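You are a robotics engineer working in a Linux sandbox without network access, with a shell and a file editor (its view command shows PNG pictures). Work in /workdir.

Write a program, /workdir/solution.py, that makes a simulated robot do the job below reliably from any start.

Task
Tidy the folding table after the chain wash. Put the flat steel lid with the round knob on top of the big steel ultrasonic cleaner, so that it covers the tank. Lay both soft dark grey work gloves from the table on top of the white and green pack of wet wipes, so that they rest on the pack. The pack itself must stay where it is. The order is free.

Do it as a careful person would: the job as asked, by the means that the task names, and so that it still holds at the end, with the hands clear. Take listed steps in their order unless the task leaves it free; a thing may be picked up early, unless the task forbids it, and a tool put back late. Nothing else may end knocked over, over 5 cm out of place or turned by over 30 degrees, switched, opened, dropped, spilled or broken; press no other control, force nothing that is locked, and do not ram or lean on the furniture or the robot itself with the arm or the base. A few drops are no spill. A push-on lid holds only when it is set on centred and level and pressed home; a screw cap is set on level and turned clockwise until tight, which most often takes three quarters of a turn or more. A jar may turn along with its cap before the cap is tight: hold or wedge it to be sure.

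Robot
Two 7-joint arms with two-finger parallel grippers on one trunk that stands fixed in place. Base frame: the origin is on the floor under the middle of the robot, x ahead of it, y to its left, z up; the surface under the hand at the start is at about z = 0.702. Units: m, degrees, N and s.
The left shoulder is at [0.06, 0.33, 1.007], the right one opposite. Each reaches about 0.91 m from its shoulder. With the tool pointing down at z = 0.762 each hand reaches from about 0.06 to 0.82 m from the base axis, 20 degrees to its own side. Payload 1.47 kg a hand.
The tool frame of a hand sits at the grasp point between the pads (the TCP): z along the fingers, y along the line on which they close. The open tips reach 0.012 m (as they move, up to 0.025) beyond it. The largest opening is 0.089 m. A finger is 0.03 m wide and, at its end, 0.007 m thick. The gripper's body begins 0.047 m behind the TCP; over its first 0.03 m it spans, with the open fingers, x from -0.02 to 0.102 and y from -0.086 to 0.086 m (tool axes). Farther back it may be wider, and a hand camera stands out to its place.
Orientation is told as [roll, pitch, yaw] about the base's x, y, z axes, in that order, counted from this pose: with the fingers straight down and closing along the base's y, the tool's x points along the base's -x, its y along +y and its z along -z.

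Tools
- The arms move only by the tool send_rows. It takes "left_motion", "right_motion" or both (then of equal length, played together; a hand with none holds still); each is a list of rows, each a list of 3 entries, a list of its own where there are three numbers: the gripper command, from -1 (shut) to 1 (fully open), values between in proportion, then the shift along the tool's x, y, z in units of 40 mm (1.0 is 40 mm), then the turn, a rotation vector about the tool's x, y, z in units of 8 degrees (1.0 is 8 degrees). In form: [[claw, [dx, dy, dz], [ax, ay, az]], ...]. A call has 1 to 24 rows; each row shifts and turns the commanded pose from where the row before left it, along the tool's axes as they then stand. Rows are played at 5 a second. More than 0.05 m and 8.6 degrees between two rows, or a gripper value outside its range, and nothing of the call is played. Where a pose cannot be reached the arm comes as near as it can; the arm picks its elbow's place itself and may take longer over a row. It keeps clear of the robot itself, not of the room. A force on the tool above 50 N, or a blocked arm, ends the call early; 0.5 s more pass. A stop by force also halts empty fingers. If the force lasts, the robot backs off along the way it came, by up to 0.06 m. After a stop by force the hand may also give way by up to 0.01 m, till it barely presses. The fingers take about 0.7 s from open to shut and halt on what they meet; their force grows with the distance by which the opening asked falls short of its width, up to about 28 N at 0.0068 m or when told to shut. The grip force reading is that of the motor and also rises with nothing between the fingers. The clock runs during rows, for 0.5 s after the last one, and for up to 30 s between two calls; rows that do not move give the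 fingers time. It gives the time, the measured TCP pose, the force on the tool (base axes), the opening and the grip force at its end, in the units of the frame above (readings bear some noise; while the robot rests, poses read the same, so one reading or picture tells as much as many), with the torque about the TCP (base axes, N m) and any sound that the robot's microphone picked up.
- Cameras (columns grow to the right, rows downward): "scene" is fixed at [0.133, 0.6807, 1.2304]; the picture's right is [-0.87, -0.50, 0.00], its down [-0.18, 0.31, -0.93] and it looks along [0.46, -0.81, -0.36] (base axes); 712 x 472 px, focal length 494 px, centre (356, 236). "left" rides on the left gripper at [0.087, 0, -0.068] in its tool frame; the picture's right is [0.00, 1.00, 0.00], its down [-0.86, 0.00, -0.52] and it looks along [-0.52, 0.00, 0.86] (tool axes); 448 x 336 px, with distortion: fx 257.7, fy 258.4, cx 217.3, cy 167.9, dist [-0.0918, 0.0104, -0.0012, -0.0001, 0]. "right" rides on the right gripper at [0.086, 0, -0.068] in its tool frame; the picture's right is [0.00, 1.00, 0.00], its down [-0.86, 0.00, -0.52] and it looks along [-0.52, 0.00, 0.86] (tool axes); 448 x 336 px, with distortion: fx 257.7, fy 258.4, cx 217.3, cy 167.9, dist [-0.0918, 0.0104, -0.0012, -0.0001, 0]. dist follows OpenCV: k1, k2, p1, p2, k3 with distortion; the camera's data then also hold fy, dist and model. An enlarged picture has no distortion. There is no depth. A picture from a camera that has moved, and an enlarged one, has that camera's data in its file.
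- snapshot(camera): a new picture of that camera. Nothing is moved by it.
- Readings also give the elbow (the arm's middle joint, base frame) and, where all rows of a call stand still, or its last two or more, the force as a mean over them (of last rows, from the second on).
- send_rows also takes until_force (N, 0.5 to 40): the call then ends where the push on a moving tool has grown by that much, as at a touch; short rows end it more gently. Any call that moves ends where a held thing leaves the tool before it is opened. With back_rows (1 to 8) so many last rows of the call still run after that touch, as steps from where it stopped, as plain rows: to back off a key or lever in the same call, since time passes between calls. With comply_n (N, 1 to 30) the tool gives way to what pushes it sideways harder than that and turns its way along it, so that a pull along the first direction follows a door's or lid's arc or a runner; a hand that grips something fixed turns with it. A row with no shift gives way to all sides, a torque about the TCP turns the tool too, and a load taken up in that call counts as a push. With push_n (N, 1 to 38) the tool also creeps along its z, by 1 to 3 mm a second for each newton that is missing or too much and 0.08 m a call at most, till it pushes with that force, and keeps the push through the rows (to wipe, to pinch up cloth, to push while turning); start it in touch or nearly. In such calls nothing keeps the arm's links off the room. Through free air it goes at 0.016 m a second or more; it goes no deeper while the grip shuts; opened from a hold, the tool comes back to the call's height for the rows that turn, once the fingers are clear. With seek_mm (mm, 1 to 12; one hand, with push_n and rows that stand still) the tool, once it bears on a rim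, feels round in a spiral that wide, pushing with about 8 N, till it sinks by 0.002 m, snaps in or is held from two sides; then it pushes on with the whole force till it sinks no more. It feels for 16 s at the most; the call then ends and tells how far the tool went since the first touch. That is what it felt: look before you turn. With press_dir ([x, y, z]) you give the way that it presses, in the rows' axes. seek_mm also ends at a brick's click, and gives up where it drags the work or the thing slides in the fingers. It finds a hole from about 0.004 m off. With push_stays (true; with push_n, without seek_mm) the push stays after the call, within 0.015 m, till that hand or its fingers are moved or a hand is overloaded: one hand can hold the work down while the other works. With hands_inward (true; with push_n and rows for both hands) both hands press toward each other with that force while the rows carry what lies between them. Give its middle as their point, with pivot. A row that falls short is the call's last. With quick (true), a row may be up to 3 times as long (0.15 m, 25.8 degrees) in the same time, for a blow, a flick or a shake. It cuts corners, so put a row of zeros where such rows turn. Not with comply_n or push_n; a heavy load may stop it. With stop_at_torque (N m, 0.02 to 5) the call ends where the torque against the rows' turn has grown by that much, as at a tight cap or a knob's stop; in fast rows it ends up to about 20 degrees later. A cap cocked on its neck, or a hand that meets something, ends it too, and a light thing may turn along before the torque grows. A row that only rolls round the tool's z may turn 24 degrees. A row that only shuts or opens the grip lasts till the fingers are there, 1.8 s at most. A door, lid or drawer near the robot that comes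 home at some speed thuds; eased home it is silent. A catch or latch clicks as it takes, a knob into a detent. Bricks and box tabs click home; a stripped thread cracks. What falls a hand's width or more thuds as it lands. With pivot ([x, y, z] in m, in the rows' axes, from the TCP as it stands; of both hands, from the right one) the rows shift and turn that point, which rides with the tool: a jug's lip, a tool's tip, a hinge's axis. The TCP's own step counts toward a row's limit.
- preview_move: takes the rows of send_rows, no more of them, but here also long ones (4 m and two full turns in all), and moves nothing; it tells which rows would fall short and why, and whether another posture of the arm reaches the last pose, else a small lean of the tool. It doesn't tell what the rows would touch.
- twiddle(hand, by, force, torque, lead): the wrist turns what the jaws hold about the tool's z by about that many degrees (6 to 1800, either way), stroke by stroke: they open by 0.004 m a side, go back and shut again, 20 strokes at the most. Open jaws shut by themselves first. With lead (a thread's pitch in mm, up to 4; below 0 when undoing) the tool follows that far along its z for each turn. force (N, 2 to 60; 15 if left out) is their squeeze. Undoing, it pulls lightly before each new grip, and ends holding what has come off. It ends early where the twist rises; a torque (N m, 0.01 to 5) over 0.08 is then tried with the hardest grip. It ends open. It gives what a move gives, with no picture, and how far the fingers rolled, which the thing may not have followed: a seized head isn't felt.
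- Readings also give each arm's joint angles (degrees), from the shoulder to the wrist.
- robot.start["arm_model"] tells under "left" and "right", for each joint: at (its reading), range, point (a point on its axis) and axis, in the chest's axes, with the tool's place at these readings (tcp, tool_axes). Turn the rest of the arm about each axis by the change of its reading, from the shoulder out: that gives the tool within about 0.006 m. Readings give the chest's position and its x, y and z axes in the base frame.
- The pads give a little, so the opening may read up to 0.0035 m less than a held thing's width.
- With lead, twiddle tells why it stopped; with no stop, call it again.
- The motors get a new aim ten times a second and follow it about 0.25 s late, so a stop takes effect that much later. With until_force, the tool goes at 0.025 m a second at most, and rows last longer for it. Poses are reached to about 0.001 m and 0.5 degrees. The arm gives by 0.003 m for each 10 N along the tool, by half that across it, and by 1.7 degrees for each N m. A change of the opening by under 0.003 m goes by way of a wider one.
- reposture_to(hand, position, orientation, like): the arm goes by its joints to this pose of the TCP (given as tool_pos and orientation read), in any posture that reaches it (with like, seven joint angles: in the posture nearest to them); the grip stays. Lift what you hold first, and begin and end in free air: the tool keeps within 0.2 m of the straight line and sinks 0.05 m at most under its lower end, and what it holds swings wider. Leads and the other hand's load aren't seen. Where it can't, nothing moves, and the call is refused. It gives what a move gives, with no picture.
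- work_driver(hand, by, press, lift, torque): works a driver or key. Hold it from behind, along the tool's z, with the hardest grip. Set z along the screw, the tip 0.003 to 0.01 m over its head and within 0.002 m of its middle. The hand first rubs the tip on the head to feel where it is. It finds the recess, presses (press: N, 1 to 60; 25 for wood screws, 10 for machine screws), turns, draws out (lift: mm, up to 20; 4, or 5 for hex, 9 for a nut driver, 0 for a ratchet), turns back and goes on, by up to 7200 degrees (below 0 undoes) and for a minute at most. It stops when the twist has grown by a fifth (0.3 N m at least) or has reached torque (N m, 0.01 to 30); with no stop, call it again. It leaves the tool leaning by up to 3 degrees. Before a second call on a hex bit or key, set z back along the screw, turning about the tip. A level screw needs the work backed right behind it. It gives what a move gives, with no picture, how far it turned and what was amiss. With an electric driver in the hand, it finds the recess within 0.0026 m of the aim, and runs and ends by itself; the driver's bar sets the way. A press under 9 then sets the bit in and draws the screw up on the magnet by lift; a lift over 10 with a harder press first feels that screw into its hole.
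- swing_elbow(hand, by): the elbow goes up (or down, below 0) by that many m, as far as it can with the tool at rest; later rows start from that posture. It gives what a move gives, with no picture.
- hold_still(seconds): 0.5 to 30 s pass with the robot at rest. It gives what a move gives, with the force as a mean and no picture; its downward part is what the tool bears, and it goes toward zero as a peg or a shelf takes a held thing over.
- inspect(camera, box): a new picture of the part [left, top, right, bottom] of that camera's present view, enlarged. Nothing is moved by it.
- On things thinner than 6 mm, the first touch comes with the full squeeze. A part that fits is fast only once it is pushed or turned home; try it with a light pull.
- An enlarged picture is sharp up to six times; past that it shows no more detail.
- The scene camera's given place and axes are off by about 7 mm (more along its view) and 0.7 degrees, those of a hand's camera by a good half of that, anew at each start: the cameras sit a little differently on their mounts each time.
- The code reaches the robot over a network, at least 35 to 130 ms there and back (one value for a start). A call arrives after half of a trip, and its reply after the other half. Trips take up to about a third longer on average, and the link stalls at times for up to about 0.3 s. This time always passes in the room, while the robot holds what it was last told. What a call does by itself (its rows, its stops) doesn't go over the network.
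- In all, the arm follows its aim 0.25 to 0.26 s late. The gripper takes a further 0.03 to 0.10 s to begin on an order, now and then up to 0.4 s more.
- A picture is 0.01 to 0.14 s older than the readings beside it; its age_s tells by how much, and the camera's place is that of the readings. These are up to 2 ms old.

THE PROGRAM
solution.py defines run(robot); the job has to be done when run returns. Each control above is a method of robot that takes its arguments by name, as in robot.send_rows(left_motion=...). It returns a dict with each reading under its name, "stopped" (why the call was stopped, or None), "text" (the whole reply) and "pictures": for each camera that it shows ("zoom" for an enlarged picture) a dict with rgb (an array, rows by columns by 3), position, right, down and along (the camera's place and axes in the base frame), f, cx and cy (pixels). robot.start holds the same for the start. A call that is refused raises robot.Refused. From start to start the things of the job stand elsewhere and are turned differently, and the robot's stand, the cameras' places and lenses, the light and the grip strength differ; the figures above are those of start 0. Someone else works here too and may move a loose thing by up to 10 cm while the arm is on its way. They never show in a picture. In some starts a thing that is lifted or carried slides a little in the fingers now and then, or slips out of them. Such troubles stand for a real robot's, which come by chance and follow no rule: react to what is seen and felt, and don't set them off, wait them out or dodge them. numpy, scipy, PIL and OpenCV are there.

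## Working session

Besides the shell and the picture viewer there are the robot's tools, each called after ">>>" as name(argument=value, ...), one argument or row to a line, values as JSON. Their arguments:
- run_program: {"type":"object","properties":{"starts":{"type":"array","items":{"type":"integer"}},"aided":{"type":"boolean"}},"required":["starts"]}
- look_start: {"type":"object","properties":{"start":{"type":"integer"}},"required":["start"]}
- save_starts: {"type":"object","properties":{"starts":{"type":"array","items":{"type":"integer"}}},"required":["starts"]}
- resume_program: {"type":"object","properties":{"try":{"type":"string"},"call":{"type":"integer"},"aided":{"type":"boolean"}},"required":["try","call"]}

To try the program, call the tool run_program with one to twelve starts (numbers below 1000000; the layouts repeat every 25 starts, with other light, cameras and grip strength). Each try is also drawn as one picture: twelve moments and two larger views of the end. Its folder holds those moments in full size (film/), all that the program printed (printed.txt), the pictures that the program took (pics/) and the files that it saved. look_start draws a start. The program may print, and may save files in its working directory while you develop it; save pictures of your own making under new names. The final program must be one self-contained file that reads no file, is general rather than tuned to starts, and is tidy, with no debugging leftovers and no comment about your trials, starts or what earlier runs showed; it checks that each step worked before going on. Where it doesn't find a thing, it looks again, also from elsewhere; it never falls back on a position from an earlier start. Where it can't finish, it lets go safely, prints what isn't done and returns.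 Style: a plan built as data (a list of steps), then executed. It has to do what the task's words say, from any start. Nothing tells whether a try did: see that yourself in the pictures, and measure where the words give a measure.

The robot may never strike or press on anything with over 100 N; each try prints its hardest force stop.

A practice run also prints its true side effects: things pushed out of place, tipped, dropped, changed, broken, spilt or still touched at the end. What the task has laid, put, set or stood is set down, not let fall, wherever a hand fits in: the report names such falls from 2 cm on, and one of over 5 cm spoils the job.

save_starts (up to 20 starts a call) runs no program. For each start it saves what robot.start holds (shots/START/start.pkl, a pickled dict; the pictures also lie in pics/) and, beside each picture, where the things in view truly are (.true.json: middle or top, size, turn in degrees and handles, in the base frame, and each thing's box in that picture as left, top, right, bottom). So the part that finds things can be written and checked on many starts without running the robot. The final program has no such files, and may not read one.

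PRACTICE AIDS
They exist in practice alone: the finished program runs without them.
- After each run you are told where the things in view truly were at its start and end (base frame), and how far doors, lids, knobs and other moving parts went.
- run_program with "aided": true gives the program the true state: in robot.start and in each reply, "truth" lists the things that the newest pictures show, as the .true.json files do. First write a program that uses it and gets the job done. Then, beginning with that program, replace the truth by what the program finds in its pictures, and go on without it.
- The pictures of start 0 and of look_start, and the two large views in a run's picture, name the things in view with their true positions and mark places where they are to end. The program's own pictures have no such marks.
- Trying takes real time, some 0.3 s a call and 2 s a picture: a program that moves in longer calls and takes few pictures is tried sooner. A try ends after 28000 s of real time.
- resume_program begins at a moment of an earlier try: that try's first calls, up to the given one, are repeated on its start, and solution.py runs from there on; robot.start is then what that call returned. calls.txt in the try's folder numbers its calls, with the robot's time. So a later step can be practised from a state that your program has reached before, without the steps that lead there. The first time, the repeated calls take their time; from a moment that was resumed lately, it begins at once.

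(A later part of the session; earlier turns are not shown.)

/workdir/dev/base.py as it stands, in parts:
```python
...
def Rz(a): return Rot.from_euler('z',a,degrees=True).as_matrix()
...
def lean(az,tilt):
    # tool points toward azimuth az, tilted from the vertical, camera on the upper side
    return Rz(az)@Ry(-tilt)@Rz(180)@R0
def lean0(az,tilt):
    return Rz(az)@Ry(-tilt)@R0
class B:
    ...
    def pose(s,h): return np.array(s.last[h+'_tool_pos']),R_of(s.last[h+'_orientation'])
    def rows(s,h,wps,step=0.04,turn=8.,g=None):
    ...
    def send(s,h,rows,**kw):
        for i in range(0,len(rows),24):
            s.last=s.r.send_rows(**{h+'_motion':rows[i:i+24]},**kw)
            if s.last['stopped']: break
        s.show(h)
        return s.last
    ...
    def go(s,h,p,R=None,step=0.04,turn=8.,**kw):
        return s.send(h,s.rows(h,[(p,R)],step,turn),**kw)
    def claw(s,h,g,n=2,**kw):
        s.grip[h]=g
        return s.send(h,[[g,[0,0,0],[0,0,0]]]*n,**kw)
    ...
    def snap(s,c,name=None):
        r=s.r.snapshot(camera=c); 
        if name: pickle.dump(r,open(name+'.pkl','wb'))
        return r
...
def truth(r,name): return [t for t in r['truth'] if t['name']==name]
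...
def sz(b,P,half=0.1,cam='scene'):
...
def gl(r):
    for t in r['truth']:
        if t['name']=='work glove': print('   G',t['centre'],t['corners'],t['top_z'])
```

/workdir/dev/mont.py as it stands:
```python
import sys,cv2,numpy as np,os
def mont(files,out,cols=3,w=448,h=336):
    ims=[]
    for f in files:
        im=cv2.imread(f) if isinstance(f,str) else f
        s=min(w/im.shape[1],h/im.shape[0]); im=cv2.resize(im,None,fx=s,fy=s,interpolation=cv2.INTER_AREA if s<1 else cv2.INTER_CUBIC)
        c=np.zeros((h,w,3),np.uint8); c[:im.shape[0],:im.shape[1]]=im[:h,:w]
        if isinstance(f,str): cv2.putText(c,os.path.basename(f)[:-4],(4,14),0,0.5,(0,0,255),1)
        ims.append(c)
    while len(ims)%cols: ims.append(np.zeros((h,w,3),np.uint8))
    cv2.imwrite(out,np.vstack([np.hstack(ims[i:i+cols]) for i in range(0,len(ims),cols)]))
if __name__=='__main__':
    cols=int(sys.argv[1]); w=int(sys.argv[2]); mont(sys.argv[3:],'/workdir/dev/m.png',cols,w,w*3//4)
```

>>> run_program(
  starts=[4],
  aided=true,
)

```text
start 4: the program ran to its end; ended at 32 s after 24 calls; force stops 0; side effects: none; picture: runs/006_start4/film.png
truly, at the start (base frame, m): steel lid middle [0.494, -0.254, 0.716], turned -91.0 degrees; cleaner rim top [0.768, 0.089, 0.964], turned -88.0 degrees; work glove middle [0.556, 0.354, 0.726]; wet wipes pack middle [0.351, 0.1, 0.744], turned 8.0 degrees; work glove middle [0.551, 0.362, 0.71]; wipes flap middle [0.357, 0.112, 0.791], turned to -0.0 degrees (shut 0.0, open 150.0)
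truly, at the end (base frame, m): steel lid middle [0.494, -0.254, 0.716], turned -91.0 degrees; cleaner rim top [0.768, 0.089, 0.964], turned -88.0 degrees; work glove middle [0.558, 0.342, 0.726]; wet wipes pack middle [0.351, 0.1, 0.744], turned 8.0 degrees; work glove middle [0.549, 0.355, 0.71]; wipes flap middle [0.357, 0.112, 0.791], turned to -0.0 degrees (shut 0.0, open 150.0); length of bicycle chain middle [0.506, -0.05, 0.705], turned 0.0 degrees; three chain link middle [0.532, -0.05, 0.705], turned to -0.0 degrees (shut 0.0, open 80.0); five chain link middle [0.557, -0.05, 0.705], turned to -0.0 degrees (shut 0.0, open 80.0); twenty-four chain link middle [0.519, -0.098, 0.705], turned to -0.0 degrees (shut 0.0, open 80.0); twenty-three chain link middle [0.532, -0.098, 0.705], turned to 0.0 degrees (shut 0.0, open 80.0); six chain link middle [0.57, -0.05, 0.705], turned to -0.0 degrees (shut 0.0, open 80.0); twenty-two chain link middle [0.544, -0.098, 0.705], turned to 0.0 degrees (shut 0.0, open 80.0); temperature button middle [0.682, 0.119, 0.802], slid to -0.0 (shut 0.0, open 0.002); seven chain link middle [0.583, -0.05, 0.705], turned to -0.0 degrees (shut 0.0, open 80.0); heat button middle [0.681, 0.157, 0.802], slid to -0.0 (shut 0.0, open 0.002)
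truly, parts that move: wipes flap turns from 0 (shut) to 150 (open) degrees: -0 at the start, -0 to -0 on the way, -0 at the end; heat button slides from 0 (shut) to 2 (open) mm: -0 at the start, -0 to -0 on the way, -0 at the end; temperature button slides from 0 (shut) to 2 (open) mm: -0 at the start, -0 to -0 on the way, -0 at the end; run button slides from 0 (shut) to 2 (open) mm: -0 at the start, -0 to -0 on the way, -0 at the end; time button slides from 0 (shut) to 2 (open) mm: -0 at the start, -0 to -0 on the way, -0 at the end; mains switch turns from 0 (shut) to 90 (open) degrees: 0 at the start, 0 to 0 on the way, 0 at the end; five chain link turns from 0 (shut) to 80 (open) degrees: -0 at the start, -0 to -0 on the way, -0 at the end; melter power button slides from 0 (shut) to 2 (open) mm: -0 at the start, -0 to -0 on the way, -0 at the end
.517, 0.253, 0.707]] 0.72
left 19.1 [0.55, 0.3536, 0.9293] [0.1, 0.1, -8.1] F [-0.9, 0.4, -0.1] T [0.04, 0.01, 0.02] w 0.0 23.0 q [103.7, -45.7, -88.8, 112.6, -47.7, 75.4, -157.1] None []
   G [0.558, 0.342, 0.726] [[0.613, 0.434, 0.721], [0.554, 0.456, 0.725], [0.511, 0.243, 0.728], [0.573, 0.236, 0.723]] 0.737
   G [0.549, 0.355, 0.71] [[0.58, 0.25, 0.711], [0.581, 0.457, 0.706], [0.508, 0.455, 0.706], [0.517, 0.253, 0.707]] 0.72
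left 23.3 [0.3326, 0.0994, 0.93] [-0.1, 0.0, 10.3] F [-0.1, 0.0, 0.5] T [0.02, 0.0, 0.01] w 0.0 22.5 q [100.2, -34.4, -54.3, 141.2, -30.6, 64.1, -103.9] None []
   G [0.558, 0.342, 0.726] [[0.613, 0.434, 0.721], [0.554, 0.456, 0.725], [0.511, 0.243, 0.728], [0.573, 0.236, 0.723]] 0.737
   G [0.549, 0.355, 0.71] [[0.58, 0.25, 0.711], [0.581, 0.457, 0.706], [0.508, 0.455, 0.706], [0.517, 0.253, 0.707]] 0.72
left 24.9 [0.3292, 0.1014, 0.8683] [-0.1, 0.2, 9.9] F [0.6, -0.1, -0.2] T [-0.01, 0.05, -0.03] w 0.0 22.7 q [103.4, -28.8, -62.6, 147.3, -32.7, 51.8, -104.5] None []
   G [0.558, 0.342, 0.726] [[0.613, 0.434, 0.721], [0.554, 0.456, 0.725], [0.511, 0.243, 0.728], [0.573, 0.236, 0.723]] 0.737
   G [0.549, 0.355, 0.71] [[0.58, 0.25, 0.711], [0.581, 0.457, 0.706], [0.508, 0.455, 0.706], [0.517, 0.253, 0.707]] 0.72
left 27.4 [0.3322, 0.0995, 0.8262] [-0.1, 0.2, 9.9] F [-0.5, 0.7, -0.3] T [0.01, 0.01, 0.01] w 0.0 22.8 q [110.4, -20.7, -72.6, 149.5, -30.5, 41.1, -107.2] None []
   G [0.558, 0.342, 0.726] [[0.613, 0.434, 0.721], [0.554, 0.456, 0.725], [0.511, 0.243, 0.728], [0.573, 0.236, 0.723]] 0.737
   G [0.549, 0.355, 0.71] [[0.58, 0.25, 0.711], [0.581, 0.457, 0.706], [0.508, 0.455, 0.706], [0.517, 0.253, 0.707]] 0.72
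left 29.5 [0.3318, 0.099, 0.8259] [-0.1, -0.2, 9.9] F [0.1, -0.1, 0.7] T [0.02, 0.02, -0.02] w 0.0713 0.1 q [110.3, -20.4, -72.2, 149.6, -30.7, 40.9, -106.8] None []
   G [0.558, 0.342, 0.726] [[0.613, 0.434, 0.721], [0.554, 0.456, 0.725], [0.511, 0.243, 0.728], [0.573, 0.236, 0.723]] 0.737
   G [0.549, 0.355, 0.71] [[0.58, 0.25, 0.711], [0.581, 0.457, 0.706], [0.508, 0.455, 0.706], [0.517, 0.253, 0.707]] 0.72
left 31.7 [0.3318, 0.0995, 0.9508] [-0.2, 0.2, 9.9] F [-0.7, -0.5, -0.2] T [0.0, -0.02, -0.01] w 0.0713 0.0 q [99.6, -35.7, -52.0, 138.9, -29.4, 67.8, -104.6] None []
   G [0.558, 0.342, 0.726] [[0.613, 0.434, 0.721], [0.554, 0.456, 0.725], [0.511, 0.243, 0.728], [0.573, 0.236, 0.723]] 0.737
   G [0.549, 0.355, 0.71] [[0.58, 0.25, 0.711], [0.581, 0.457, 0.706], [0.508, 0.455, 0.706], [0.517, 0.253, 0.707]] 0.72
```

```bash
cd /workdir; head -16 runs/006_start4/printed.txt | cut -c1-210; python3 dev/mont.py 4 448 $(ls runs/006_start4/pics/*.png | grep -v 000_ | head -4)
```

```text
right 2.6 [0.2989, -0.4215, 1.1469] [0.2, 0.0, 0.0] F [0.1, 0.6, -1.1] T [-0.03, -0.03, 0.02] w 0.0889 0.1 q [41.9, -53.0, -29.8, 119.1, -24.5, 108.1, -165.3] None []
left 5.8 [0.5497, 0.3543, 0.7984] [-0.3, 0.2, -8.0] F [0.8, -0.9, 0.5] T [0.05, 0.02, 0.0] w 0.0707 0.0 q [110.9, -52.1, -105.5, 118.7, -59.7, 61.3, -151.7] None []
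left 6.9 [0.5501, 0.3551, 0.7668] [0.6, -0.1, -7.9] F [-0.1, 0.0, -0.9] T [0.0, -0.01, 0.0] w 0.0707 0.0 q [113.6, -54.0, -110.0, 118.9, -64.1, 58.5, -149.3] None []
left 8.8 [0.5526, 0.3532, 0.7503] [-0.1, -0.3, -8.0] F [0.2, 0.6, 2.7] T [-0.02, 0.0, -0.02] w 0.0713 1.0 q [114.8, -56.0, -112.0, 118.4, -66.0, 57.1, -148.8] stopped in row 6 (left hand): the force on the tool
   G [0.557, 0.353, 0.725] [[0.607, 0.448, 0.718], [0.547, 0.467, 0.725], [0.516, 0.251, 0.73], [0.579, 0.248, 0.725]] 0.737
   G [0.551, 0.362, 0.709] [[0.595, 0.46, 0.706], [0.522, 0.466, 0.707], [0.507, 0.265, 0.707], [0.569, 0.255, 0.711]] 0.72
left 15.3 [0.5537, 0.3541, 0.7523] [0.1, -0.5, -7.9] F [-0.1, 1.4, 6.1] T [0.09, -0.01, -0.02] w 0.0029 3.7 q [114.8, -55.8, -111.8, 118.2, -66.0, 57.2, -148.7] None []
   G [0.556, 0.349, 0.737] [[0.59, 0.254, 0.744], [0.595, 0.437, 0.757], [0.525, 0.44, 0.765], [0.527, 0.251, 0.746]] 0.781
   G [0.551, 0.361, 0.71] [[0.574, 0.254, 0.711], [0.589, 0.461, 0.707], [0.516, 0.463, 0.707], [0.512, 0.261, 0.707]] 0.72
left 16.7 [0.5525, 0.3547, 0.7839] [0.2, 0.0, -8.1] F [0.8, -0.6, 0.6] T [0.05, 0.01, 0.01] w 0.0 22.5 q [112.4, -53.7, -107.4, 118.3, -62.2, 60.5, -150.6] stopped in row 3 (left hand): the held thing left the 
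   G [0.558, 0.342, 0.726] [[0.613, 0.434, 0.721], [0.554, 0.456, 0.725], [0.511, 0.243, 0.728], [0.573, 0.236, 0.723]] 0.737
   G [0.549, 0.355, 0.71] [[0.58, 0.25, 0.711], [0.581, 0.457, 0.706], [0.508, 0.455, 0.706], [0.517, 0.253, 0.707]] 0.72
left 19.1 [0.55, 0.3536, 0.9293] [0.1, 0.1, -8.1] F [-0.9, 0.4, -0.1] T [0.04, 0.01, 0.02] w 0.0 23.0 q [103.7, -45.7, -88.8, 112.6, -47.7, 75.4, -157.1] None []
   G [0.558, 0.342, 0.726] [[0.613, 0.434, 0.721], [0.554, 0.456, 0.725], [0.511, 0.243, 0.728], [0.573, 0.236, 0.723]] 0.737
   G [0.549, 0.355, 0.71] [[0.58, 0.25, 0.711], [0.581, 0.457, 0.706], [0.508, 0.455, 0.706], [0.517, 0.253, 0.707]] 0.72
left 23.3 [0.3326, 0.0994, 0.93] [-0.1, 0.0, 10.3] F [-0.1, 0.0, 0.5] T [0.02, 0.0, 0.01] w 0.0 22.5 q [100.2, -34.4, -54.3, 141.2, -30.6, 64.1, -103.9] None []
```

View /workdir/dev/m.png

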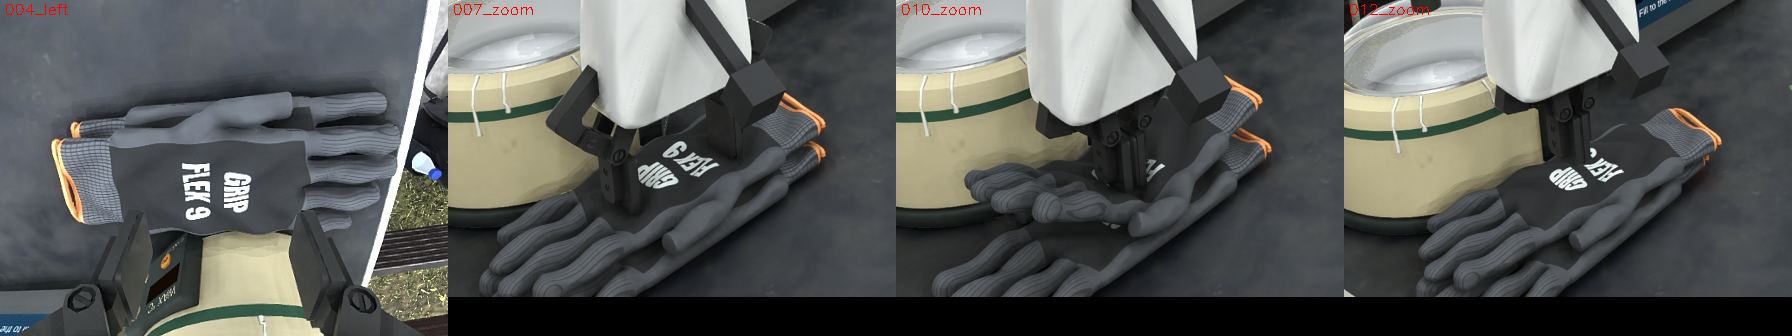

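```bash
cd /workdir; cat > dev/e5.py <<'E'
def run(robot):
    b=B(robot)
    g=max(truth(robot.start,'work glove'),key=lambda t:t['top_z']); pk=truth(robot.start,'wet wipes pack')[0]
    G=np.array(g['centre']); P=np.array(pk['centre'])
    b.go('right',[0.25,-0.45,1.15],lean0(-90,0))
    b.send('left',b.rows('left',[([0.4,0.3,1.1],lean0(90,0)),([0.45,0.3,1.05],lean0(180,0)),([0.5,0.3,0.95],lean0(265,0))]))
    b.snap('left')
    R=lean0(265,0)
    W=G+[-0.007,-0.078,0]
    b.go('left',[W[0],W[1],0.85],R)
    b.snap('left'); sz(b,G+[0,0,.05],0.2)
    b.go('left',[W[0],W[1],0.80],R,step=0.004,until_force=4)
    b.go('left',[W[0],W[1],0.737],R,step=0.004,until_force=4)
    gl(sz(b,G,0.15)); b.snap('left')
    b.claw('left',-1,5)
    gl(sz(b,G,0.15)); b.snap('left')
    b.go('left',[W[0]-0.02,W[1],0.80],R,step=0.02)
    gl(sz(b,G+[0,0,.03],0.15))
    b.go('left',[W[0]-0.04,W[1],0.93],R,step=0.02)
    gl(sz(b,G+[0,0,.12],0.2)); b.snap('left')
E
cat dev/base.py dev/e5.py > solution.py
```

```text
(no output)
```

>>> run_program(
  starts=[4],
  aided=true,
)

```text
start 4: the program ran to its end; ended at 28 s after 19 calls; force stops 0; side effects: glove is still touched; picture: runs/007_start4/film.png
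truly, at the start (base frame, m): steel lid middle [0.494, -0.254, 0.716], turned -91.0 degrees; cleaner rim top [0.768, 0.089, 0.964], turned -88.0 degrees; work glove middle [0.556, 0.354, 0.726]; wet wipes pack middle [0.351, 0.1, 0.744], turned 8.0 degrees; work glove middle [0.551, 0.362, 0.71]; wipes flap middle [0.357, 0.112, 0.791], turned to -0.0 degrees (shut 0.0, open 150.0)
truly, at the end (base frame, m): steel lid middle [0.494, -0.254, 0.716], turned -91.0 degrees; work glove middle [0.509, 0.343, 0.89]; wet wipes pack middle [0.351, 0.1, 0.744], turned 8.0 degrees; work glove middle [0.548, 0.363, 0.71]; wire dipping basket middle [0.705, 0.359, 0.97], turned -90.0 degrees; hotter button middle [0.647, 0.274, 0.765], slid to -0.0 (shut 0.0, open 0.002); melter power button middle [0.622, 0.301, 0.735], slid to -0.0 (shut 0.0, open 0.002); dome lid middle [0.705, 0.359, 0.833], turned -90.0 degrees; cooler button middle [0.647, 0.274, 0.733], slid to -0.0 (shut 0.0, open 0.002); heat button middle [0.681, 0.157, 0.802], slid to -0.0 (shut 0.0, open 0.002); wipes flap middle [0.357, 0.112, 0.791], turned to -0.0 degrees (shut 0.0, open 150.0); temperature button middle [0.682, 0.119, 0.802], slid to -0.0 (shut 0.0, open 0.002); wax melter middle [0.714, 0.358, 0.89], turned -90.0 degrees; run button middle [0.684, 0.062, 0.802], slid to -0.0 (shut 0.0, open 0.002); time button middle [0.685, 0.025, 0.802], slid to -0.0 (shut 0.0, open 0.002); ultrasonic cleaner middle [0.769, 0.071, 0.833], turned -88.0 degrees
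truly, parts that move: wipes flap turns from 0 (shut) to 150 (open) degrees: -0 at the start, -0 to -0 on the way, -0 at the end; heat button slides from 0 (shut) to 2 (open) mm: -0 at the start, -0 to -0 on the way, -0 at the end; temperature button slides from 0 (shut) to 2 (open) mm: -0 at the start, -0 to -0 on the way, -0 at the end; run button slides from 0 (shut) to 2 (open) mm: -0 at the start, -0 to -0 on the way, -0 at the end; time button slides from 0 (shut) to 2 (open) mm: -0 at the start, -0 to -0 on the way, -0 at the end; three chain link turns from 0 (shut) to 80 (open) degrees: -0 at the start, -0 to -0 on the way, -0 at the end; hotter button slides from 0 (shut) to 2 (open) mm: -0 at the start, -0 to -0 on the way, -0 at the end; melter power button slides from 0 (shut) to 2 (open) mm: -0 at the start, -0 to -0 on the way, -0 at the end
right 3.8 [0.2486, -0.4501, 1.1473] [0.2, 0.0, -90.0] F [0.1, 0.3, -1.2] T [0.0, -0.03, 0.02] w 0.0889 0.1 q [1.7, -49.4, -16.3, 123.5, -12.7, 104.1, -102.2] None []
left 12.0 [0.4993, 0.2995, 0.9495] [-0.2, 0.1, -94.9] F [-0.3, -0.2, -0.8] T [0.02, -0.03, 0.01] w 0.0888 0.0 q [24.6, -4.5, -20.1, 124.7, -1.9, 59.8, 90.6] None []
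left 13.4 [0.5502, 0.275, 0.85] [0.1, 0.0, -95.1] F [-0.1, 0.4, 0.7] T [-0.04, -0.01, 0.0] w 0.0888 0.1 q [24.1, 13.8, -18.3, 121.1, 6.0, 45.8, 87.0] None []
left 16.8 [0.5484, 0.2775, 0.7999] [0.1, 0.0, -95.0] F [0.1, -1.4, 1.0] T [-0.04, 0.02, 0.01] w 0.0888 0.0 q [25.3, 19.6, -19.5, 123.3, 10.3, 38.5, 83.7] None []
left 20.6 [0.548, 0.2764, 0.738] [0.2, 0.0, -95.1] F [0.3, 0.1, 0.0] T [-0.01, 0.01, 0.0] w 0.0888 0.0 q [23.0, 27.9, -16.2, 123.5, 15.1, 30.2, 80.5] None []
   G [0.556, 0.354, 0.726] [[0.607, 0.449, 0.72], [0.546, 0.467, 0.724], [0.516, 0.251, 0.727], [0.579, 0.249, 0.723]] 0.737
   G [0.551, 0.362, 0.71] [[0.595, 0.46, 0.707], [0.522, 0.466, 0.706], [0.507, 0.265, 0.707], [0.569, 0.255, 0.711]] 0.72
left 24.3 [0.5499, 0.2755, 0.7413] [0.0, -0.3, -95.1] F [-0.2, -0.1, 5.7] T [0.02, 0.03, -0.01] w 0.0134 26.0 q [22.9, 27.8, -16.2, 122.9, 15.1, 31.1, 80.4] None []
   G [0.557, 0.354, 0.729] [[0.606, 0.448, 0.718], [0.546, 0.466, 0.724], [0.541, 0.252, 0.734], [0.552, 0.247, 0.731]] 0.754
   G [0.552, 0.362, 0.711] [[0.593, 0.46, 0.706], [0.519, 0.465, 0.706], [0.528, 0.258, 0.719], [0.562, 0.256, 0.714]] 0.724
left 25.9 [0.5275, 0.2754, 0.7973] [-0.4, 0.1, -95.0] F [0.4, 0.0, 0.2] T [-0.03, -0.03, 0.01] w 0.0124 23.8 q [26.5, 16.9, -19.9, 127.6, 9.2, 37.2, 85.0] None []
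   G [0.534, 0.349, 0.766] [[0.59, 0.423, 0.729], [0.524, 0.451, 0.723], [0.519, 0.252, 0.79], [0.529, 0.247, 0.787]] 0.81
   G [0.548, 0.363, 0.71] [[0.598, 0.458, 0.707], [0.525, 0.469, 0.706], [0.498, 0.269, 0.707], [0.559, 0.255, 0.711]] 0.72
left 28.0 [0.5078, 0.2756, 0.9293] [0.2, 0.0, -94.9] F [0.8, -0.9, -0.3] T [-0.03, -0.02, 0.02] w 0.0124 23.8 q [28.3, -1.3, -21.3, 124.9, -0.6, 56.1, 92.5] None []
   G [0.509, 0.344, 0.891] [[0.557, 0.411, 0.834], [0.505, 0.439, 0.816], [0.456, 0.345, 0.895], [0.509, 0.247, 0.919]] 0.942
   G [0.548, 0.363, 0.71] [[0.598, 0.458, 0.706], [0.525, 0.469, 0.706], [0.498, 0.269, 0.707], [0.559, 0.255, 0.711]] 0.72
```

```bash
cd /workdir; python3 dev/mont.py 4 448 $(ls runs/007_start4/pics/*.png | grep -v 000_ | tail -8)
```

```text
(no output)
```

View /workdir/dev/m.png

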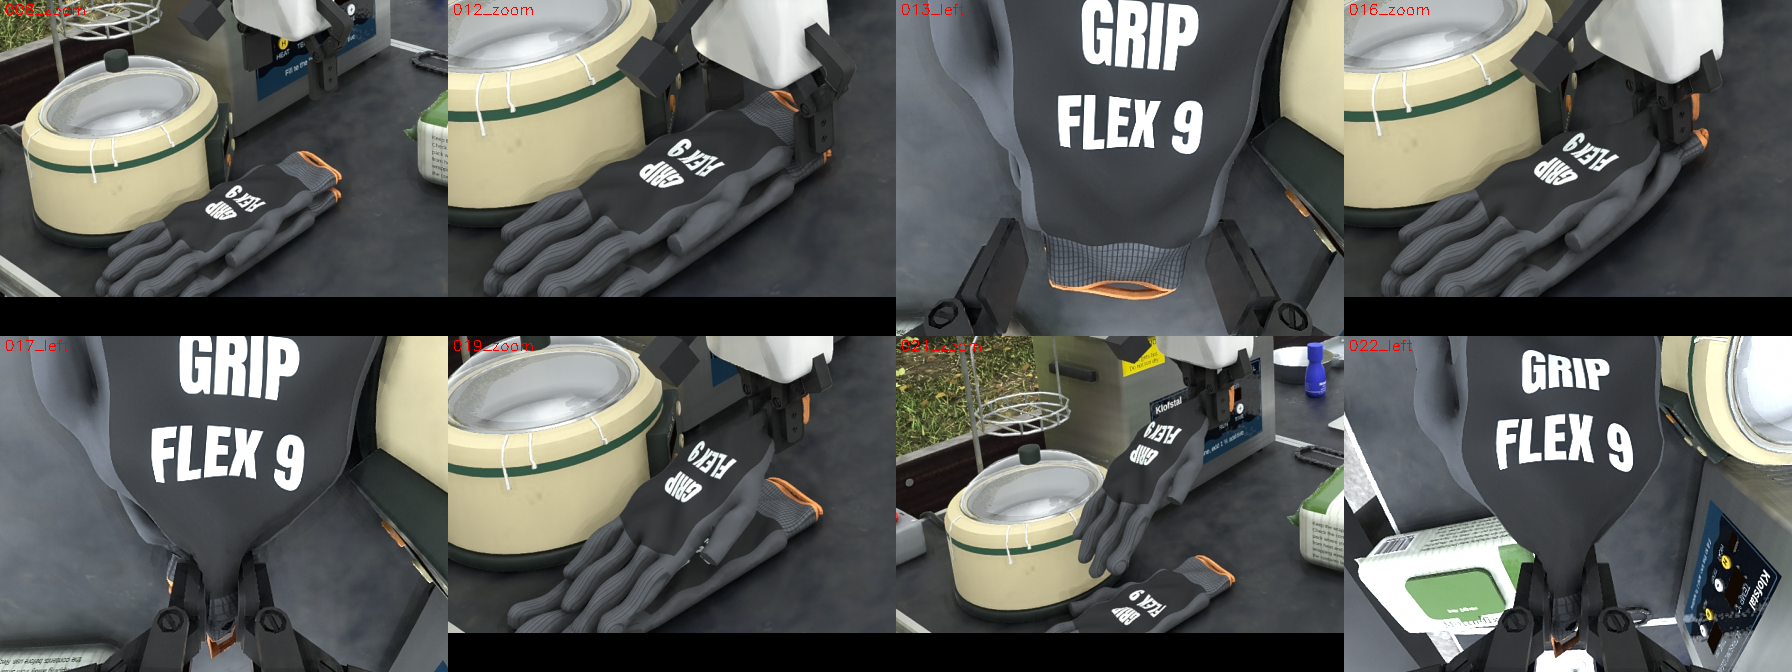

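```bash
cd /workdir; cat > dev/e6.py <<'E'
def place(b,P,d,side,tilt):
    u=Rz(d)@[1,0,0]; n=Rz(d)@[0,1,0]
    R=lean(d,tilt); T=P+side*n-0.085*u
    b.go('left',[T[0],T[1],0.90],R)
    gl(sz(b,P+[0,0,.08],0.2))
    b.go('left',[T[0],T[1],0.84],R,step=0.02)
    b.go('left',[T[0],T[1],0.80],R,step=0.005,until_force=3)
    gl(sz(b,P+[0,0,.08],0.2))
    b.claw('left',0.7,4)
    gl(sz(b,P+[0,0,.08],0.2))
    b.go('left',[T[0],T[1],0.95],R,step=0.02)
    gl(sz(b,P+[0,0,.08],0.2))
def run(robot):
    b=B(robot); b.grip['left']=-1
    b.last=robot.hold_still(seconds=0.5)
    P=np.array([0.351,0.1,0.744])
    place(b,P,8,-0.035,15)
    R=lean0(265,0)
    W=np.array([0.531,0.285,0]); b.grip['left']=0.9
    b.go('left',[W[0],W[1],0.85],R)
    b.go('left',[W[0],W[1],0.77],R)
    b.go('left',[W[0],W[1],0.728],R,step=0.004,until_force=4)
    b.claw('left',-1,5)
    gl(sz(b,W+[0,0.07,0.72],0.15))
    b.go('left',[W[0]-0.02,W[1],0.80],R,step=0.02)
    b.go('left',[W[0]-0.04,W[1],0.93],R,step=0.02)
    gl(sz(b,W+[0,0.07,0.85],0.2))
    place(b,P,8,0.035,15)
    b.go('left',[0.35,0.1,1.0],lean(8,31)); b.snap('left')
E
cat dev/base.py dev/e6.py > solution.py
```

```text
(no output)
```

>>> resume_program(
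  try="runs/007_start4",
  call=19,
  aided=true,
)

```text
start 4: the program ran to its end; ended at 66 s after 30 calls; force stops 0; side effects: none; picture: runs/008_start4/film.png
truly, at the start (base frame, m): steel lid middle [0.494, -0.254, 0.716], turned -91.0 degrees; cleaner rim top [0.768, 0.089, 0.964], turned -88.0 degrees; work glove middle [0.556, 0.354, 0.726]; wet wipes pack middle [0.351, 0.1, 0.744], turned 8.0 degrees; work glove middle [0.551, 0.362, 0.71]; wipes flap middle [0.357, 0.112, 0.791], turned to -0.0 degrees (shut 0.0, open 150.0)
truly, at the end (base frame, m): steel lid middle [0.494, -0.254, 0.716], turned -91.0 degrees; cleaner rim top [0.768, 0.089, 0.964], turned -88.0 degrees; work glove middle [0.37, 0.056, 0.798]; wet wipes pack middle [0.351, 0.1, 0.744], turned 8.0 degrees; work glove middle [0.351, 0.117, 0.809]; wipes flap middle [0.358, 0.112, 0.791], turned to -0.0 degrees (shut 0.0, open 150.0); length of bicycle chain middle [0.506, -0.05, 0.705], turned 0.0 degrees; two chain link middle [0.519, -0.05, 0.705], turned to -0.0 degrees (shut 0.0, open 80.0); three chain link middle [0.532, -0.05, 0.705], turned to -0.0 degrees (shut 0.0, open 80.0); four chain link middle [0.544, -0.05, 0.705], turned to -0.0 degrees (shut 0.0, open 80.0); temperature button middle [0.682, 0.119, 0.802], slid to -0.0 (shut 0.0, open 0.002); five chain link middle [0.557, -0.05, 0.705], turned to -0.0 degrees (shut 0.0, open 80.0); heat button middle [0.681, 0.157, 0.802], slid to -0.0 (shut 0.0, open 0.002); run button middle [0.684, 0.062, 0.802], slid to -0.0 (shut 0.0, open 0.002); twenty-four chain link middle [0.519, -0.098, 0.705], turned to -0.0 degrees (shut 0.0, open 80.0); time button middle [0.685, 0.025, 0.802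], slid to -0.0 (shut 0.0, open 0.002)
truly, parts that move: wipes flap turns from 0 (shut) to 150 (open) degrees: -0 at the start, -0 to -0 on the way, -0 at the end; heat button slides from 0 (shut) to 2 (open) mm: -0 at the start, -0 to -0 on the way, -0 at the end; temperature button slides from 0 (shut) to 2 (open) mm: -0 at the start, -0 to -0 on the way, -0 at the end; run button slides from 0 (shut) to 2 (open) mm: -0 at the start, -0 to -0 on the way, -0 at the end; time button slides from 0 (shut) to 2 (open) mm: -0 at the start, -0 to -0 on the way, -0 at the end; three chain link turns from 0 (shut) to 80 (open) degrees: -0 at the start, -0 to -0 on the way, -0 at the end; five chain link turns from 0 (shut) to 80 (open) degrees: -0 at the start, -0 to -0 on the way, -0 at the end; hotter button slides from 0 (shut) to 2 (open) mm: -0 at the start, -0 to -0 on the way, -0 at the end
.93] [0.1, 0.0, -95.2] F [0.4, 0.0, -0.8] T [0.01, 0.02, -0.03] w 0.0017 27.5 q [25.5, -4.8, -19.1, 128.4, -1.9, 56.0, 92.3] None []
   G [0.355, 0.066, 0.799] [[0.459, 0.041, 0.79], [0.463, 0.103, 0.8], [0.246, 0.081, 0.8], [0.258, 0.02, 0.798]] 0.814
   G [0.537, 0.35, 0.88] [[0.603, 0.432, 0.838], [0.544, 0.451, 0.85], [0.474, 0.273, 0.904], [0.5, 0.259, 0.9]] 0.909
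left 57.2 [0.263, 0.1251, 0.8985] [0.0, 15.2, -172.1] F [-0.4, 0.6, -0.4] T [-0.02, -0.01, -0.01] w 0.0017 27.8 q [52.6, -38.9, 1.0, 164.7, -17.1, 48.1, 72.1] None []
   G [0.355, 0.066, 0.799] [[0.459, 0.041, 0.79], [0.463, 0.103, 0.8], [0.246, 0.081, 0.8], [0.258, 0.02, 0.798]] 0.814
   G [0.353, 0.133, 0.858] [[0.459, 0.155, 0.824], [0.433, 0.205, 0.853], [0.247, 0.127, 0.865], [0.261, 0.077, 0.864]] 0.892
left 58.5 [0.2609, 0.1209, 0.8407] [0.1, 15.1, -171.9] F [-0.8, 1.1, -0.5] T [-0.03, -0.01, 0.04] w 0.0017 27.8 q [49.1, -28.7, 3.6, 169.1, -20.8, 33.6, 77.3] None []
left 60.4 [0.2622, 0.1218, 0.8231] [0.2, 15.1, -171.9] F [0.0, 0.7, 2.1] T [0.0, 0.0, 0.06] w 0.0017 27.8 q [46.8, -24.6, 4.8, 169.9, -23.2, 28.7, 79.3] stopped in row 6 (left hand): the force on the tool changed by as much as was asked; the commanded pose now lies on the row's line, as far along as the tool got []
   G [0.356, 0.065, 0.8] [[0.461, 0.04, 0.794], [0.463, 0.103, 0.799], [0.247, 0.078, 0.793], [0.261, 0.017, 0.796]] 0.812
   G [0.354, 0.129, 0.811] [[0.46, 0.128, 0.817], [0.436, 0.198, 0.811], [0.248, 0.12, 0.792], [0.268, 0.071, 0.812]] 0.832
left 62.5 [0.262, 0.122, 0.8227] [-0.2, 15.0, -171.9] F [-0.1, 0.5, 0.1] T [0.0, 0.0, 0.01] w 0.0761 0.1 q [46.8, -24.4, 4.9, 169.7, -23.1, 29.0, 79.3] None []
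   G [0.37, 0.056, 0.798] [[0.478, 0.063, 0.794], [0.462, 0.124, 0.8], [0.262, 0.037, 0.794], [0.293, -0.018, 0.791]] 0.81
   G [0.351, 0.117, 0.809] [[0.454, 0.142, 0.814], [0.413, 0.203, 0.804], [0.249, 0.088, 0.795], [0.278, 0.036, 0.811]] 0.833
left 64.6 [0.2626, 0.1232, 0.95] [0.1, 15.1, -171.8] F [0.5, -0.4, -0.9] T [0.02, 0.01, -0.02] w 0.0761 0.1 q [53.0, -43.1, 1.6, 158.3, -14.3, 58.4, 69.3] None []
   G [0.37, 0.056, 0.798] [[0.478, 0.063, 0.794], [0.462, 0.124, 0.8], [0.262, 0.038, 0.796], [0.292, -0.017, 0.798]] 0.81
   G [0.351, 0.117, 0.809] [[0.454, 0.142, 0.81], [0.413, 0.203, 0.796], [0.248, 0.09, 0.804], [0.277, 0.037, 0.818]] 0.833
left 66.0 [0.3502, 0.0994, 0.9987] [-0.2, 30.5, -172.2] F [0.3, 0.7, 0.3] T [-0.01, 0.02, -0.02] w 0.0761 0.0 q [43.4, -33.4, 6.9, 149.1, -28.5, 50.7, 73.3] None []
```

```bash
cd /workdir; head -24 runs/008_start4/printed.txt | cut -c1-130; python3 dev/mont.py 4 448 $(ls runs/008_start4/pics/*.png | grep -v "000_\|scene" | tail -11)
```

```text
left 32.0 [0.2709, 0.0541, 0.8992] [0.2, 15.3, -172.2] F [0.2, -0.4, 0.0] T [-0.01, 0.03, 0.04] w 0.013 24.8 q [54.0, -23.0, 5.4, 
   G [0.344, 0.074, 0.877] [[0.439, 0.063, 0.834], [0.434, 0.126, 0.837], [0.245, 0.054, 0.89], [0.248, 0.047, 0.881]] 0.913
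   G [0.548, 0.364, 0.71] [[0.598, 0.459, 0.706], [0.525, 0.47, 0.706], [0.498, 0.27, 0.707], [0.56, 0.256, 0.711]] 0.72
left 33.4 [0.2724, 0.0539, 0.8401] [-0.3, 15.1, -172.3] F [0.6, 0.3, 0.0] T [-0.01, 0.01, -0.02] w 0.013 24.6 q [50.6, -13.8, 7.4,
left 35.6 [0.2732, 0.0537, 0.8142] [-0.1, 14.6, -171.6] F [1.2, 0.2, 0.2] T [-0.01, 0.01, 0.02] w 0.013 24.4 q [48.4, -8.8, 8.2, 1
   G [0.351, 0.074, 0.806] [[0.455, 0.063, 0.789], [0.45, 0.125, 0.798], [0.247, 0.053, 0.805], [0.25, 0.046, 0.797]] 0.828
   G [0.548, 0.364, 0.71] [[0.598, 0.459, 0.706], [0.525, 0.47, 0.706], [0.498, 0.27, 0.707], [0.56, 0.256, 0.711]] 0.72
left 37.5 [0.2728, 0.0537, 0.8142] [-0.3, 15.0, -171.6] F [0.1, 0.0, -0.2] T [0.0, 0.01, -0.01] w 0.0756 0.1 q [48.3, -8.7, 8.6, 1
   G [0.355, 0.066, 0.799] [[0.459, 0.041, 0.79], [0.463, 0.103, 0.8], [0.246, 0.081, 0.8], [0.258, 0.02, 0.798]] 0.814
   G [0.548, 0.364, 0.71] [[0.598, 0.459, 0.706], [0.525, 0.47, 0.706], [0.498, 0.27, 0.707], [0.56, 0.256, 0.711]] 0.72
left 39.7 [0.2729, 0.0544, 0.9498] [0.5, 14.7, -172.1] F [0.2, -0.5, 0.3] T [0.02, 0.04, -0.04] w 0.0756 0.1 q [52.9, -27.9, 6.3, 
   G [0.355, 0.066, 0.799] [[0.459, 0.041, 0.79], [0.463, 0.103, 0.8], [0.246, 0.081, 0.8], [0.258, 0.02, 0.798]] 0.814
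   G [0.548, 0.364, 0.71] [[0.598, 0.459, 0.706], [0.525, 0.47, 0.706], [0.498, 0.27, 0.707], [0.56, 0.256, 0.711]] 0.72
left 42.6 [0.5285, 0.2858, 0.8491] [0.1, 0.4, -95.1] F [-0.6, 0.0, 0.0] T [0.01, 0.02, -0.01] w 0.0848 0.0 q [24.7, 10.0, -19.5, 1
left 43.7 [0.5313, 0.2827, 0.7721] [-0.1, -0.2, -94.8] F [1.0, 0.3, 0.2] T [-0.03, 0.07, 0.02] w 0.0848 0.0 q [22.5, 20.6, -16.5, 
left 46.7 [0.5326, 0.2865, 0.7285] [0.3, 0.1, -95.4] F [0.5, 0.8, 0.6] T [-0.01, 0.01, 0.0] w 0.0848 0.1 q [20.5, 27.0, -14.2, 127
left 50.7 [0.5359, 0.2854, 0.7379] [0.6, -0.3, -94.9] F [-2.8, -1.1, 17.8] T [-0.11, 0.08, 0.05] w 0.0022 28.0 q [20.4, 25.9, -14.
   G [0.355, 0.066, 0.799] [[0.459, 0.041, 0.79], [0.463, 0.103, 0.8], [0.246, 0.081, 0.8], [0.258, 0.02, 0.798]] 0.814
   G [0.557, 0.36, 0.728] [[0.599, 0.455, 0.763], [0.53, 0.458, 0.738], [0.524, 0.263, 0.708], [0.543, 0.261, 0.705]] 0.772
left 52.2 [0.5072, 0.2864, 0.7898] [-0.7, 0.3, -95.2] F [-0.6, 0.1, 0.2] T [-0.02, 0.01, 0.03] w 0.0017 28.4 q [24.3, 14.6, -18.4,
left 54.4 [0.4909, 0.2843, 0.93] [0.1, 0.0, -95.2] F [0.4, 0.0, -0.8] T [0.01, 0.02, -0.03] w 0.0017 27.5 q [25.5, -4.8, -19.1, 12
   G [0.355, 0.066, 0.799] [[0.459, 0.041, 0.79], [0.463, 0.103, 0.8], [0.246, 0.081, 0.8], [0.258, 0.02, 0.798]] 0.814
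   G [0.537, 0.35, 0.88] [[0.603, 0.432, 0.838], [0.544, 0.451, 0.85], [0.474, 0.273, 0.904], [0.5, 0.259, 0.9]] 0.909
left 57.2 [0.263, 0.1251, 0.8985] [0.0, 15.2, -172.1] F [-0.4, 0.6, -0.4] T [-0.02, -0.01, -0.01] w 0.0017 27.8 q [52.6, -38.9, 1.
```

View /workdir/dev/m.png

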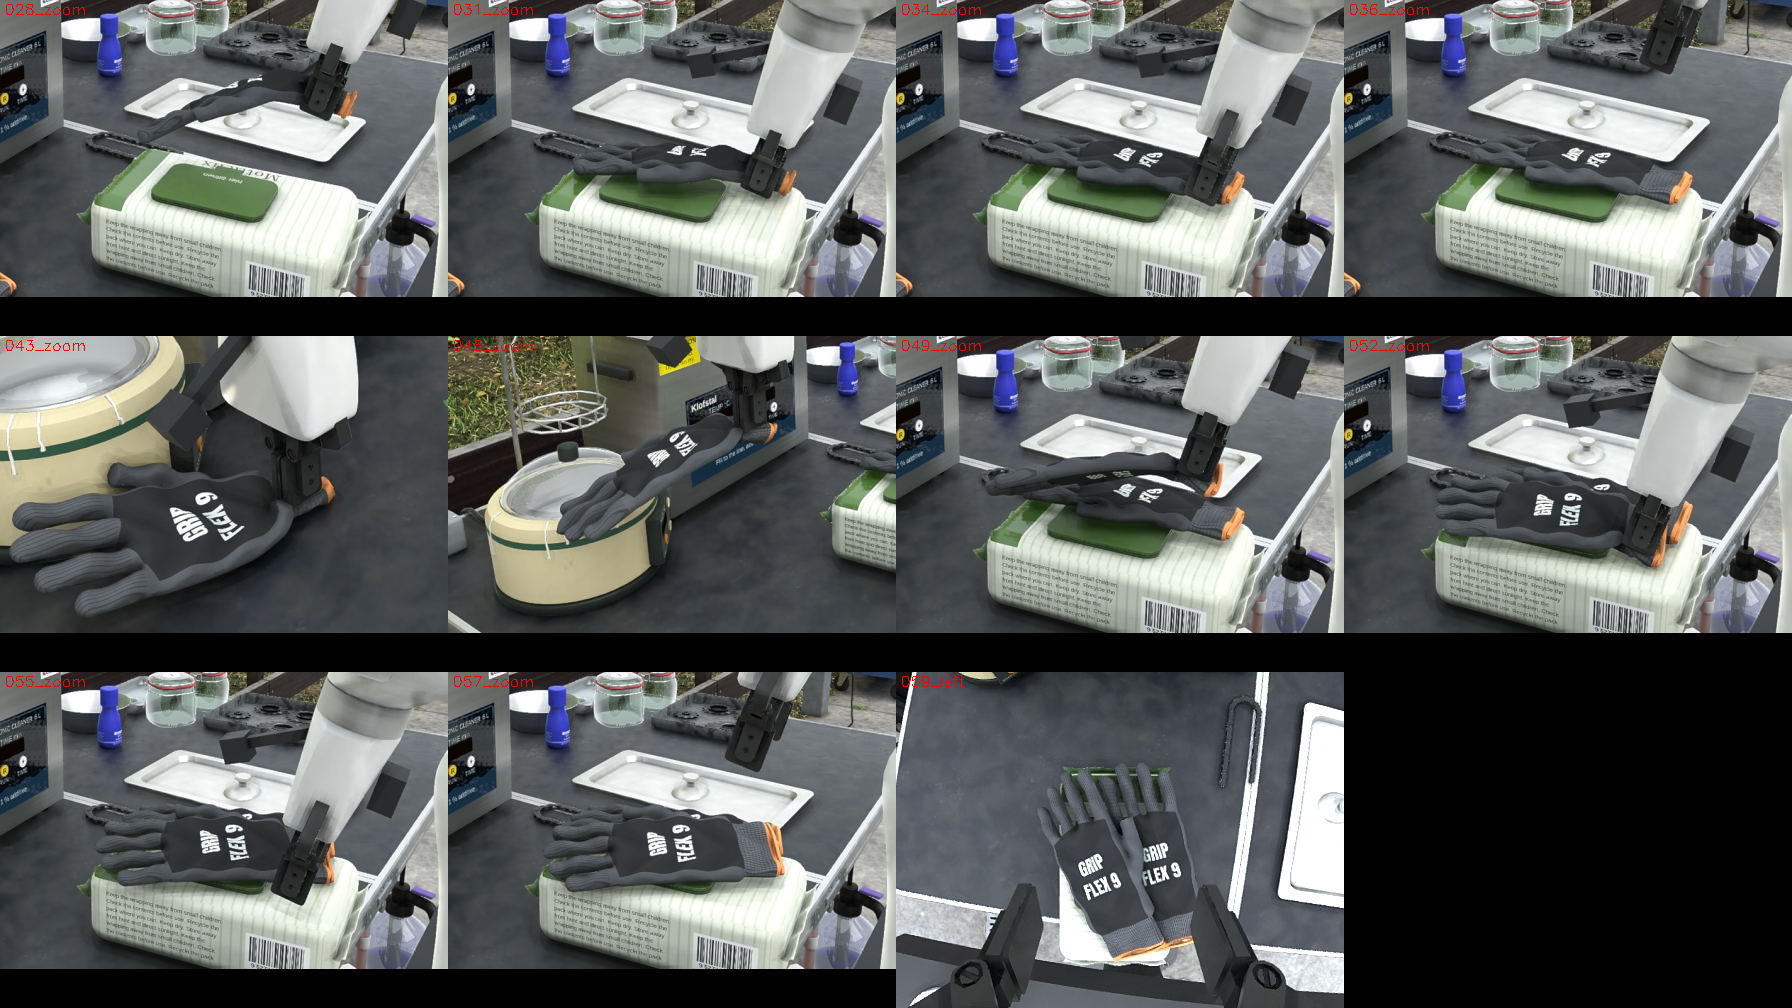

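```bash
cd /workdir; cat > dev/e7.py <<'E'
def ext(w): return 0.012+math.sqrt(0.055**2-(w/2-0.0088)**2)-0.042
def cmd(w): return w/0.0887*2-1
CAM=np.array([0.087,0,-0.068])
def view(target,R,dist,up=10):
    a=math.radians(31-up); d=np.array([-math.sin(a),0,math.cos(a)])
    return np.array(target)-R@(CAM+dist*d)
def yawof(b,h):
    return b.yaw[h]
def turn_to(b,h,p,yaw,tilt,**kw):
    # yaw is unwrapped; tilt>0 raises the camera side
    p0,R0_=b.pose(h); y0,t0=b.yt[h]; n=max(1,int(abs(yaw-y0)//60)+1)
    w=[(p0+(np.array(p)-p0)*i/n,lean(y0+(yaw-y0)*i/n+180,t0+(tilt-t0)*i/n)) for i in range(1,n+1)]
    b.yt[h]=(yaw,tilt)
    return b.send(h,b.rows(h,w,**kw))
def rec(b,cam,tag):
    b.n+=1; r=b.r.snapshot(camera=cam)
    d={'pic':r['pictures'][cam],'truth':r['truth'],'tag':tag,'cam':cam,'read':{k:v for k,v in b.last.items() if k not in('pictures','truth','text')}}
    pickle.dump(d,open(f'v{b.n:02d}_{tag}.pkl','wb'))
    for t in r['truth']:
        if t['name'] in('steel lid','wet wipes pack','cleaner rim'): b.T[t['name']]=t
    g=truth(r,'work glove')
    if g: b.T['g']=g
    print('#',tag,b.last['time_s'],[(t['name'][:5],t.get('centre'),t.get('yaw'),t.get('tilt')) for t in r['truth'] if t['name'] in('steel lid','wet wipes pack','work glove')])
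    return r
def wrap(a,p=360): return (a+p/2)%p-p/2
def wristd(p,R,S=np.array([0.06,-0.33,1.007])):
    j7=p-0.247*R[:,2]; d=j7-S; ax=d@R[:,2]; rad=np.sqrt(d@d-ax*ax)
    return np.hypot(ax,rad-0.076)
def do_lid(b):
    h='right'; L=lambda: np.array(b.T['steel lid']['centre'])
    for yaw,tilt in [(0,0),(-90,0),(-180,25)]:
        turn_to(b,h,view(L(),lean(yaw+180,tilt),0.42),yaw,tilt); rec(b,h,f'lid{-yaw}')
    C=np.array(b.T['cleaner rim']['top'])
    turn_to(b,h,view(C,lean(15,42),0.30),-165,42); rec(b,h,'rim')
    best=None
    ll=b.T['steel lid']['yaw']+90
    for ap in range(0,61,5):
        t=next((t for t in range(20,50) if wristd(C+[0,0,.07],lean(ap,t))<0.632),99)
        ag=wrap(ap-92+ll+10,180)-10
        cost=t+0.15*abs(ag)
        if best is None or cost<best[0]: best=(cost,ap,ag,t)
    _,ap,ag,tilt=best; print('plan',best)
    Rg=lean(ag,tilt); fw=Rz(ag)@[1,0,0]
    p,R=b.pose(h); b.go(h,[p[0]-0.08,-0.3,1.12],R)
    turn_to(b,h,view(L(),Rg,0.32),ag-180,tilt); rec(b,h,'lidnear')
    b.grip[h]=cmd(0.05)
    for i in range(3):
        G=L()+[0,0,0.011+0.012]-0.004*fw
        b.go(h,G+[0,0,0.07],Rg); rec(b,h,'lidhover')
        if np.linalg.norm(L()+[0,0,0.023]-0.004*fw-G)<0.004: break
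    b.go(h,G+[0,0,0.02],Rg); b.go(h,G,Rg,step=0.005,until_force=4); b.claw(h,-1,4); rec(b,h,'lidheld')
    b.go(h,G+[0,0,0.12],Rg,step=0.03); rec(b,h,'lidlift')
    ap=ag+wrap(92-(b.T['steel lid']['yaw']+90)+ag-ap,180)+ap-ag
    b.go(h,[min(G[0],0.55),G[1]-0.02,1.04],Rg)
    if b.last[h+'_gripper_width']<0.01:
        b.last=b.r.hold_still(seconds=2); b.claw(h,1); turn_to(b,h,[0.4,-0.33,1.15],-180,31); rec(b,h,'lidlost'); return
    P=C+[0,0,0.016+0.012]-0.004*(Rz(ap)@[1,0,0])
    turn_to(b,h,P+[-0.06,-0.06,0.045],ap-180,tilt); rec(b,h,'lidcarry')
    b.go(h,P+[0,0,0.03],lean(ap,tilt)); rec(b,h,'lidabove')
    if b.last[h+'_gripper_width']<0.01:
        b.last=b.r.hold_still(seconds=2); b.claw(h,1); turn_to(b,h,[0.4,-0.33,1.15],-180,31); rec(b,h,'lidlost'); return
    e=C-L(); e[2]=0; ap+=wrap(2-b.T['steel lid']['yaw'],180); P=b.pose(h)[0]+e
    b.go(h,P,lean(ap,tilt)); b.go(h,P-[0,0,0.05],lean(ap,tilt),step=0.005,until_force=4); rec(b,h,'liddown')
    b.claw(h,0.2,3); b.go(h,b.pose(h)[0]+[0,0,0.05]-0.04*lean(ap,tilt)[:,2],None)
    b.grip[h]=1; turn_to(b,h,view(C,lean(15,42),0.30),-165,42); rec(b,h,'liddone')
def cuff(g):
    c=np.array(g['corners']); o=np.argsort(c[:,1]); a=c[o[:2]].mean(0); u=np.array(g['centre'])-a; u[2]=0; u/=np.linalg.norm(u)
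    return a,u
def do_glove(b,k):
    h='left'
    turn_to(b,h,[0.33,0.15,1.10],180,36); rec(b,h,'survey')
    def cur():
        gs=[g for g in b.T['g'] if g['centre'][2]<0.76]
        return max(gs,key=lambda t:t['top_z']) if gs else None
    if cur() is None: return
    a,u=cuff(cur()); d=math.degrees(math.atan2(u[1],u[0]))
    b.grip[h]=cmd(0.084)
    turn_to(b,h,view(a+0.05*u,lean(d,15),0.30),d+180,15); rec(b,h,'glovenear')
    for i in range(3):
        a,u=cuff(cur()); d=math.degrees(math.atan2(u[1],u[0])); W=a+0.024*u
        turn_to(b,h,[W[0],W[1],0.83],d+180,0); rec(b,h,'glovehover')
        if np.linalg.norm(cuff(cur())[0]-a)<0.005: break
    tip=0.703 if cur()['top_z']<0.728 else 0.716
    b.go(h,[W[0],W[1],0.765],lean(d,0)); b.go(h,[W[0],W[1],tip+ext(0.084)],lean(d,0),step=0.005,until_force=4)
    ws=[0.084,0.076,0.068,0.058,0.045,0.03,0.015,0,0,0]
    b.grip[h]=-1
    b.send(h,[[cmd(w1),[0,0,-(ext(w1)-ext(w0))/0.04],[0,0,0]] for w0,w1 in zip(ws,ws[1:])]); rec(b,h,'gloveheld')
    b.go(h,[W[0]-0.01,W[1],0.79],lean(d,0),step=0.03)
    turn_to(b,h,[W[0]-0.06,W[1],0.90],d+180,15); rec(b,h,'glovelift')
    pk=b.T['wet wipes pack']; P=np.array(pk['centre']); dd=wrap(pk['yaw']-30,180)+30
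    for i in range(2):
        P=np.array(b.T['wet wipes pack']['centre'])
        u=Rz(dd)@[1,0,0]; n=Rz(dd)@[0,1,0]; T=P+(-0.036 if k==0 else 0.036)*n-0.082*u
        turn_to(b,h,[T[0],T[1],0.89],dd+180,15); rec(b,h,'gloveabove')
        if np.linalg.norm(P-b.T['wet wipes pack']['centre'])<0.005: break
    b.go(h,[T[0],T[1],0.835],lean(dd,15),step=0.02); b.go(h,[T[0],T[1],0.80],lean(dd,15),step=0.005,until_force=3)
    b.claw(h,cmd(0.07),4); b.go(h,[T[0],T[1],0.92],None,step=0.03); rec(b,h,'glovelaid'); gl(b.last)
    b.grip[h]=1
def run(robot):
    b=B(robot); b.yt={'left':(0,0),'right':(0,0)}; b.T={}
    rec(b,'right','start'); rec(b,'left','start')
    turn_to(b,'left',[0.33,0.25,1.12],90,0); rec(b,'left','left90')
    do_lid(b)
    turn_to(b,'right',[0.3,-0.42,1.15],-180,15)
    do_glove(b,0); do_glove(b,1)
    turn_to(b,'left',view(b.T['wet wipes pack']['centre'],lean(0,31),0.40),180,31); rec(b,'left','final')
E
cat dev/base.py dev/e7.py > solution.py
```

```text
(no output)
```

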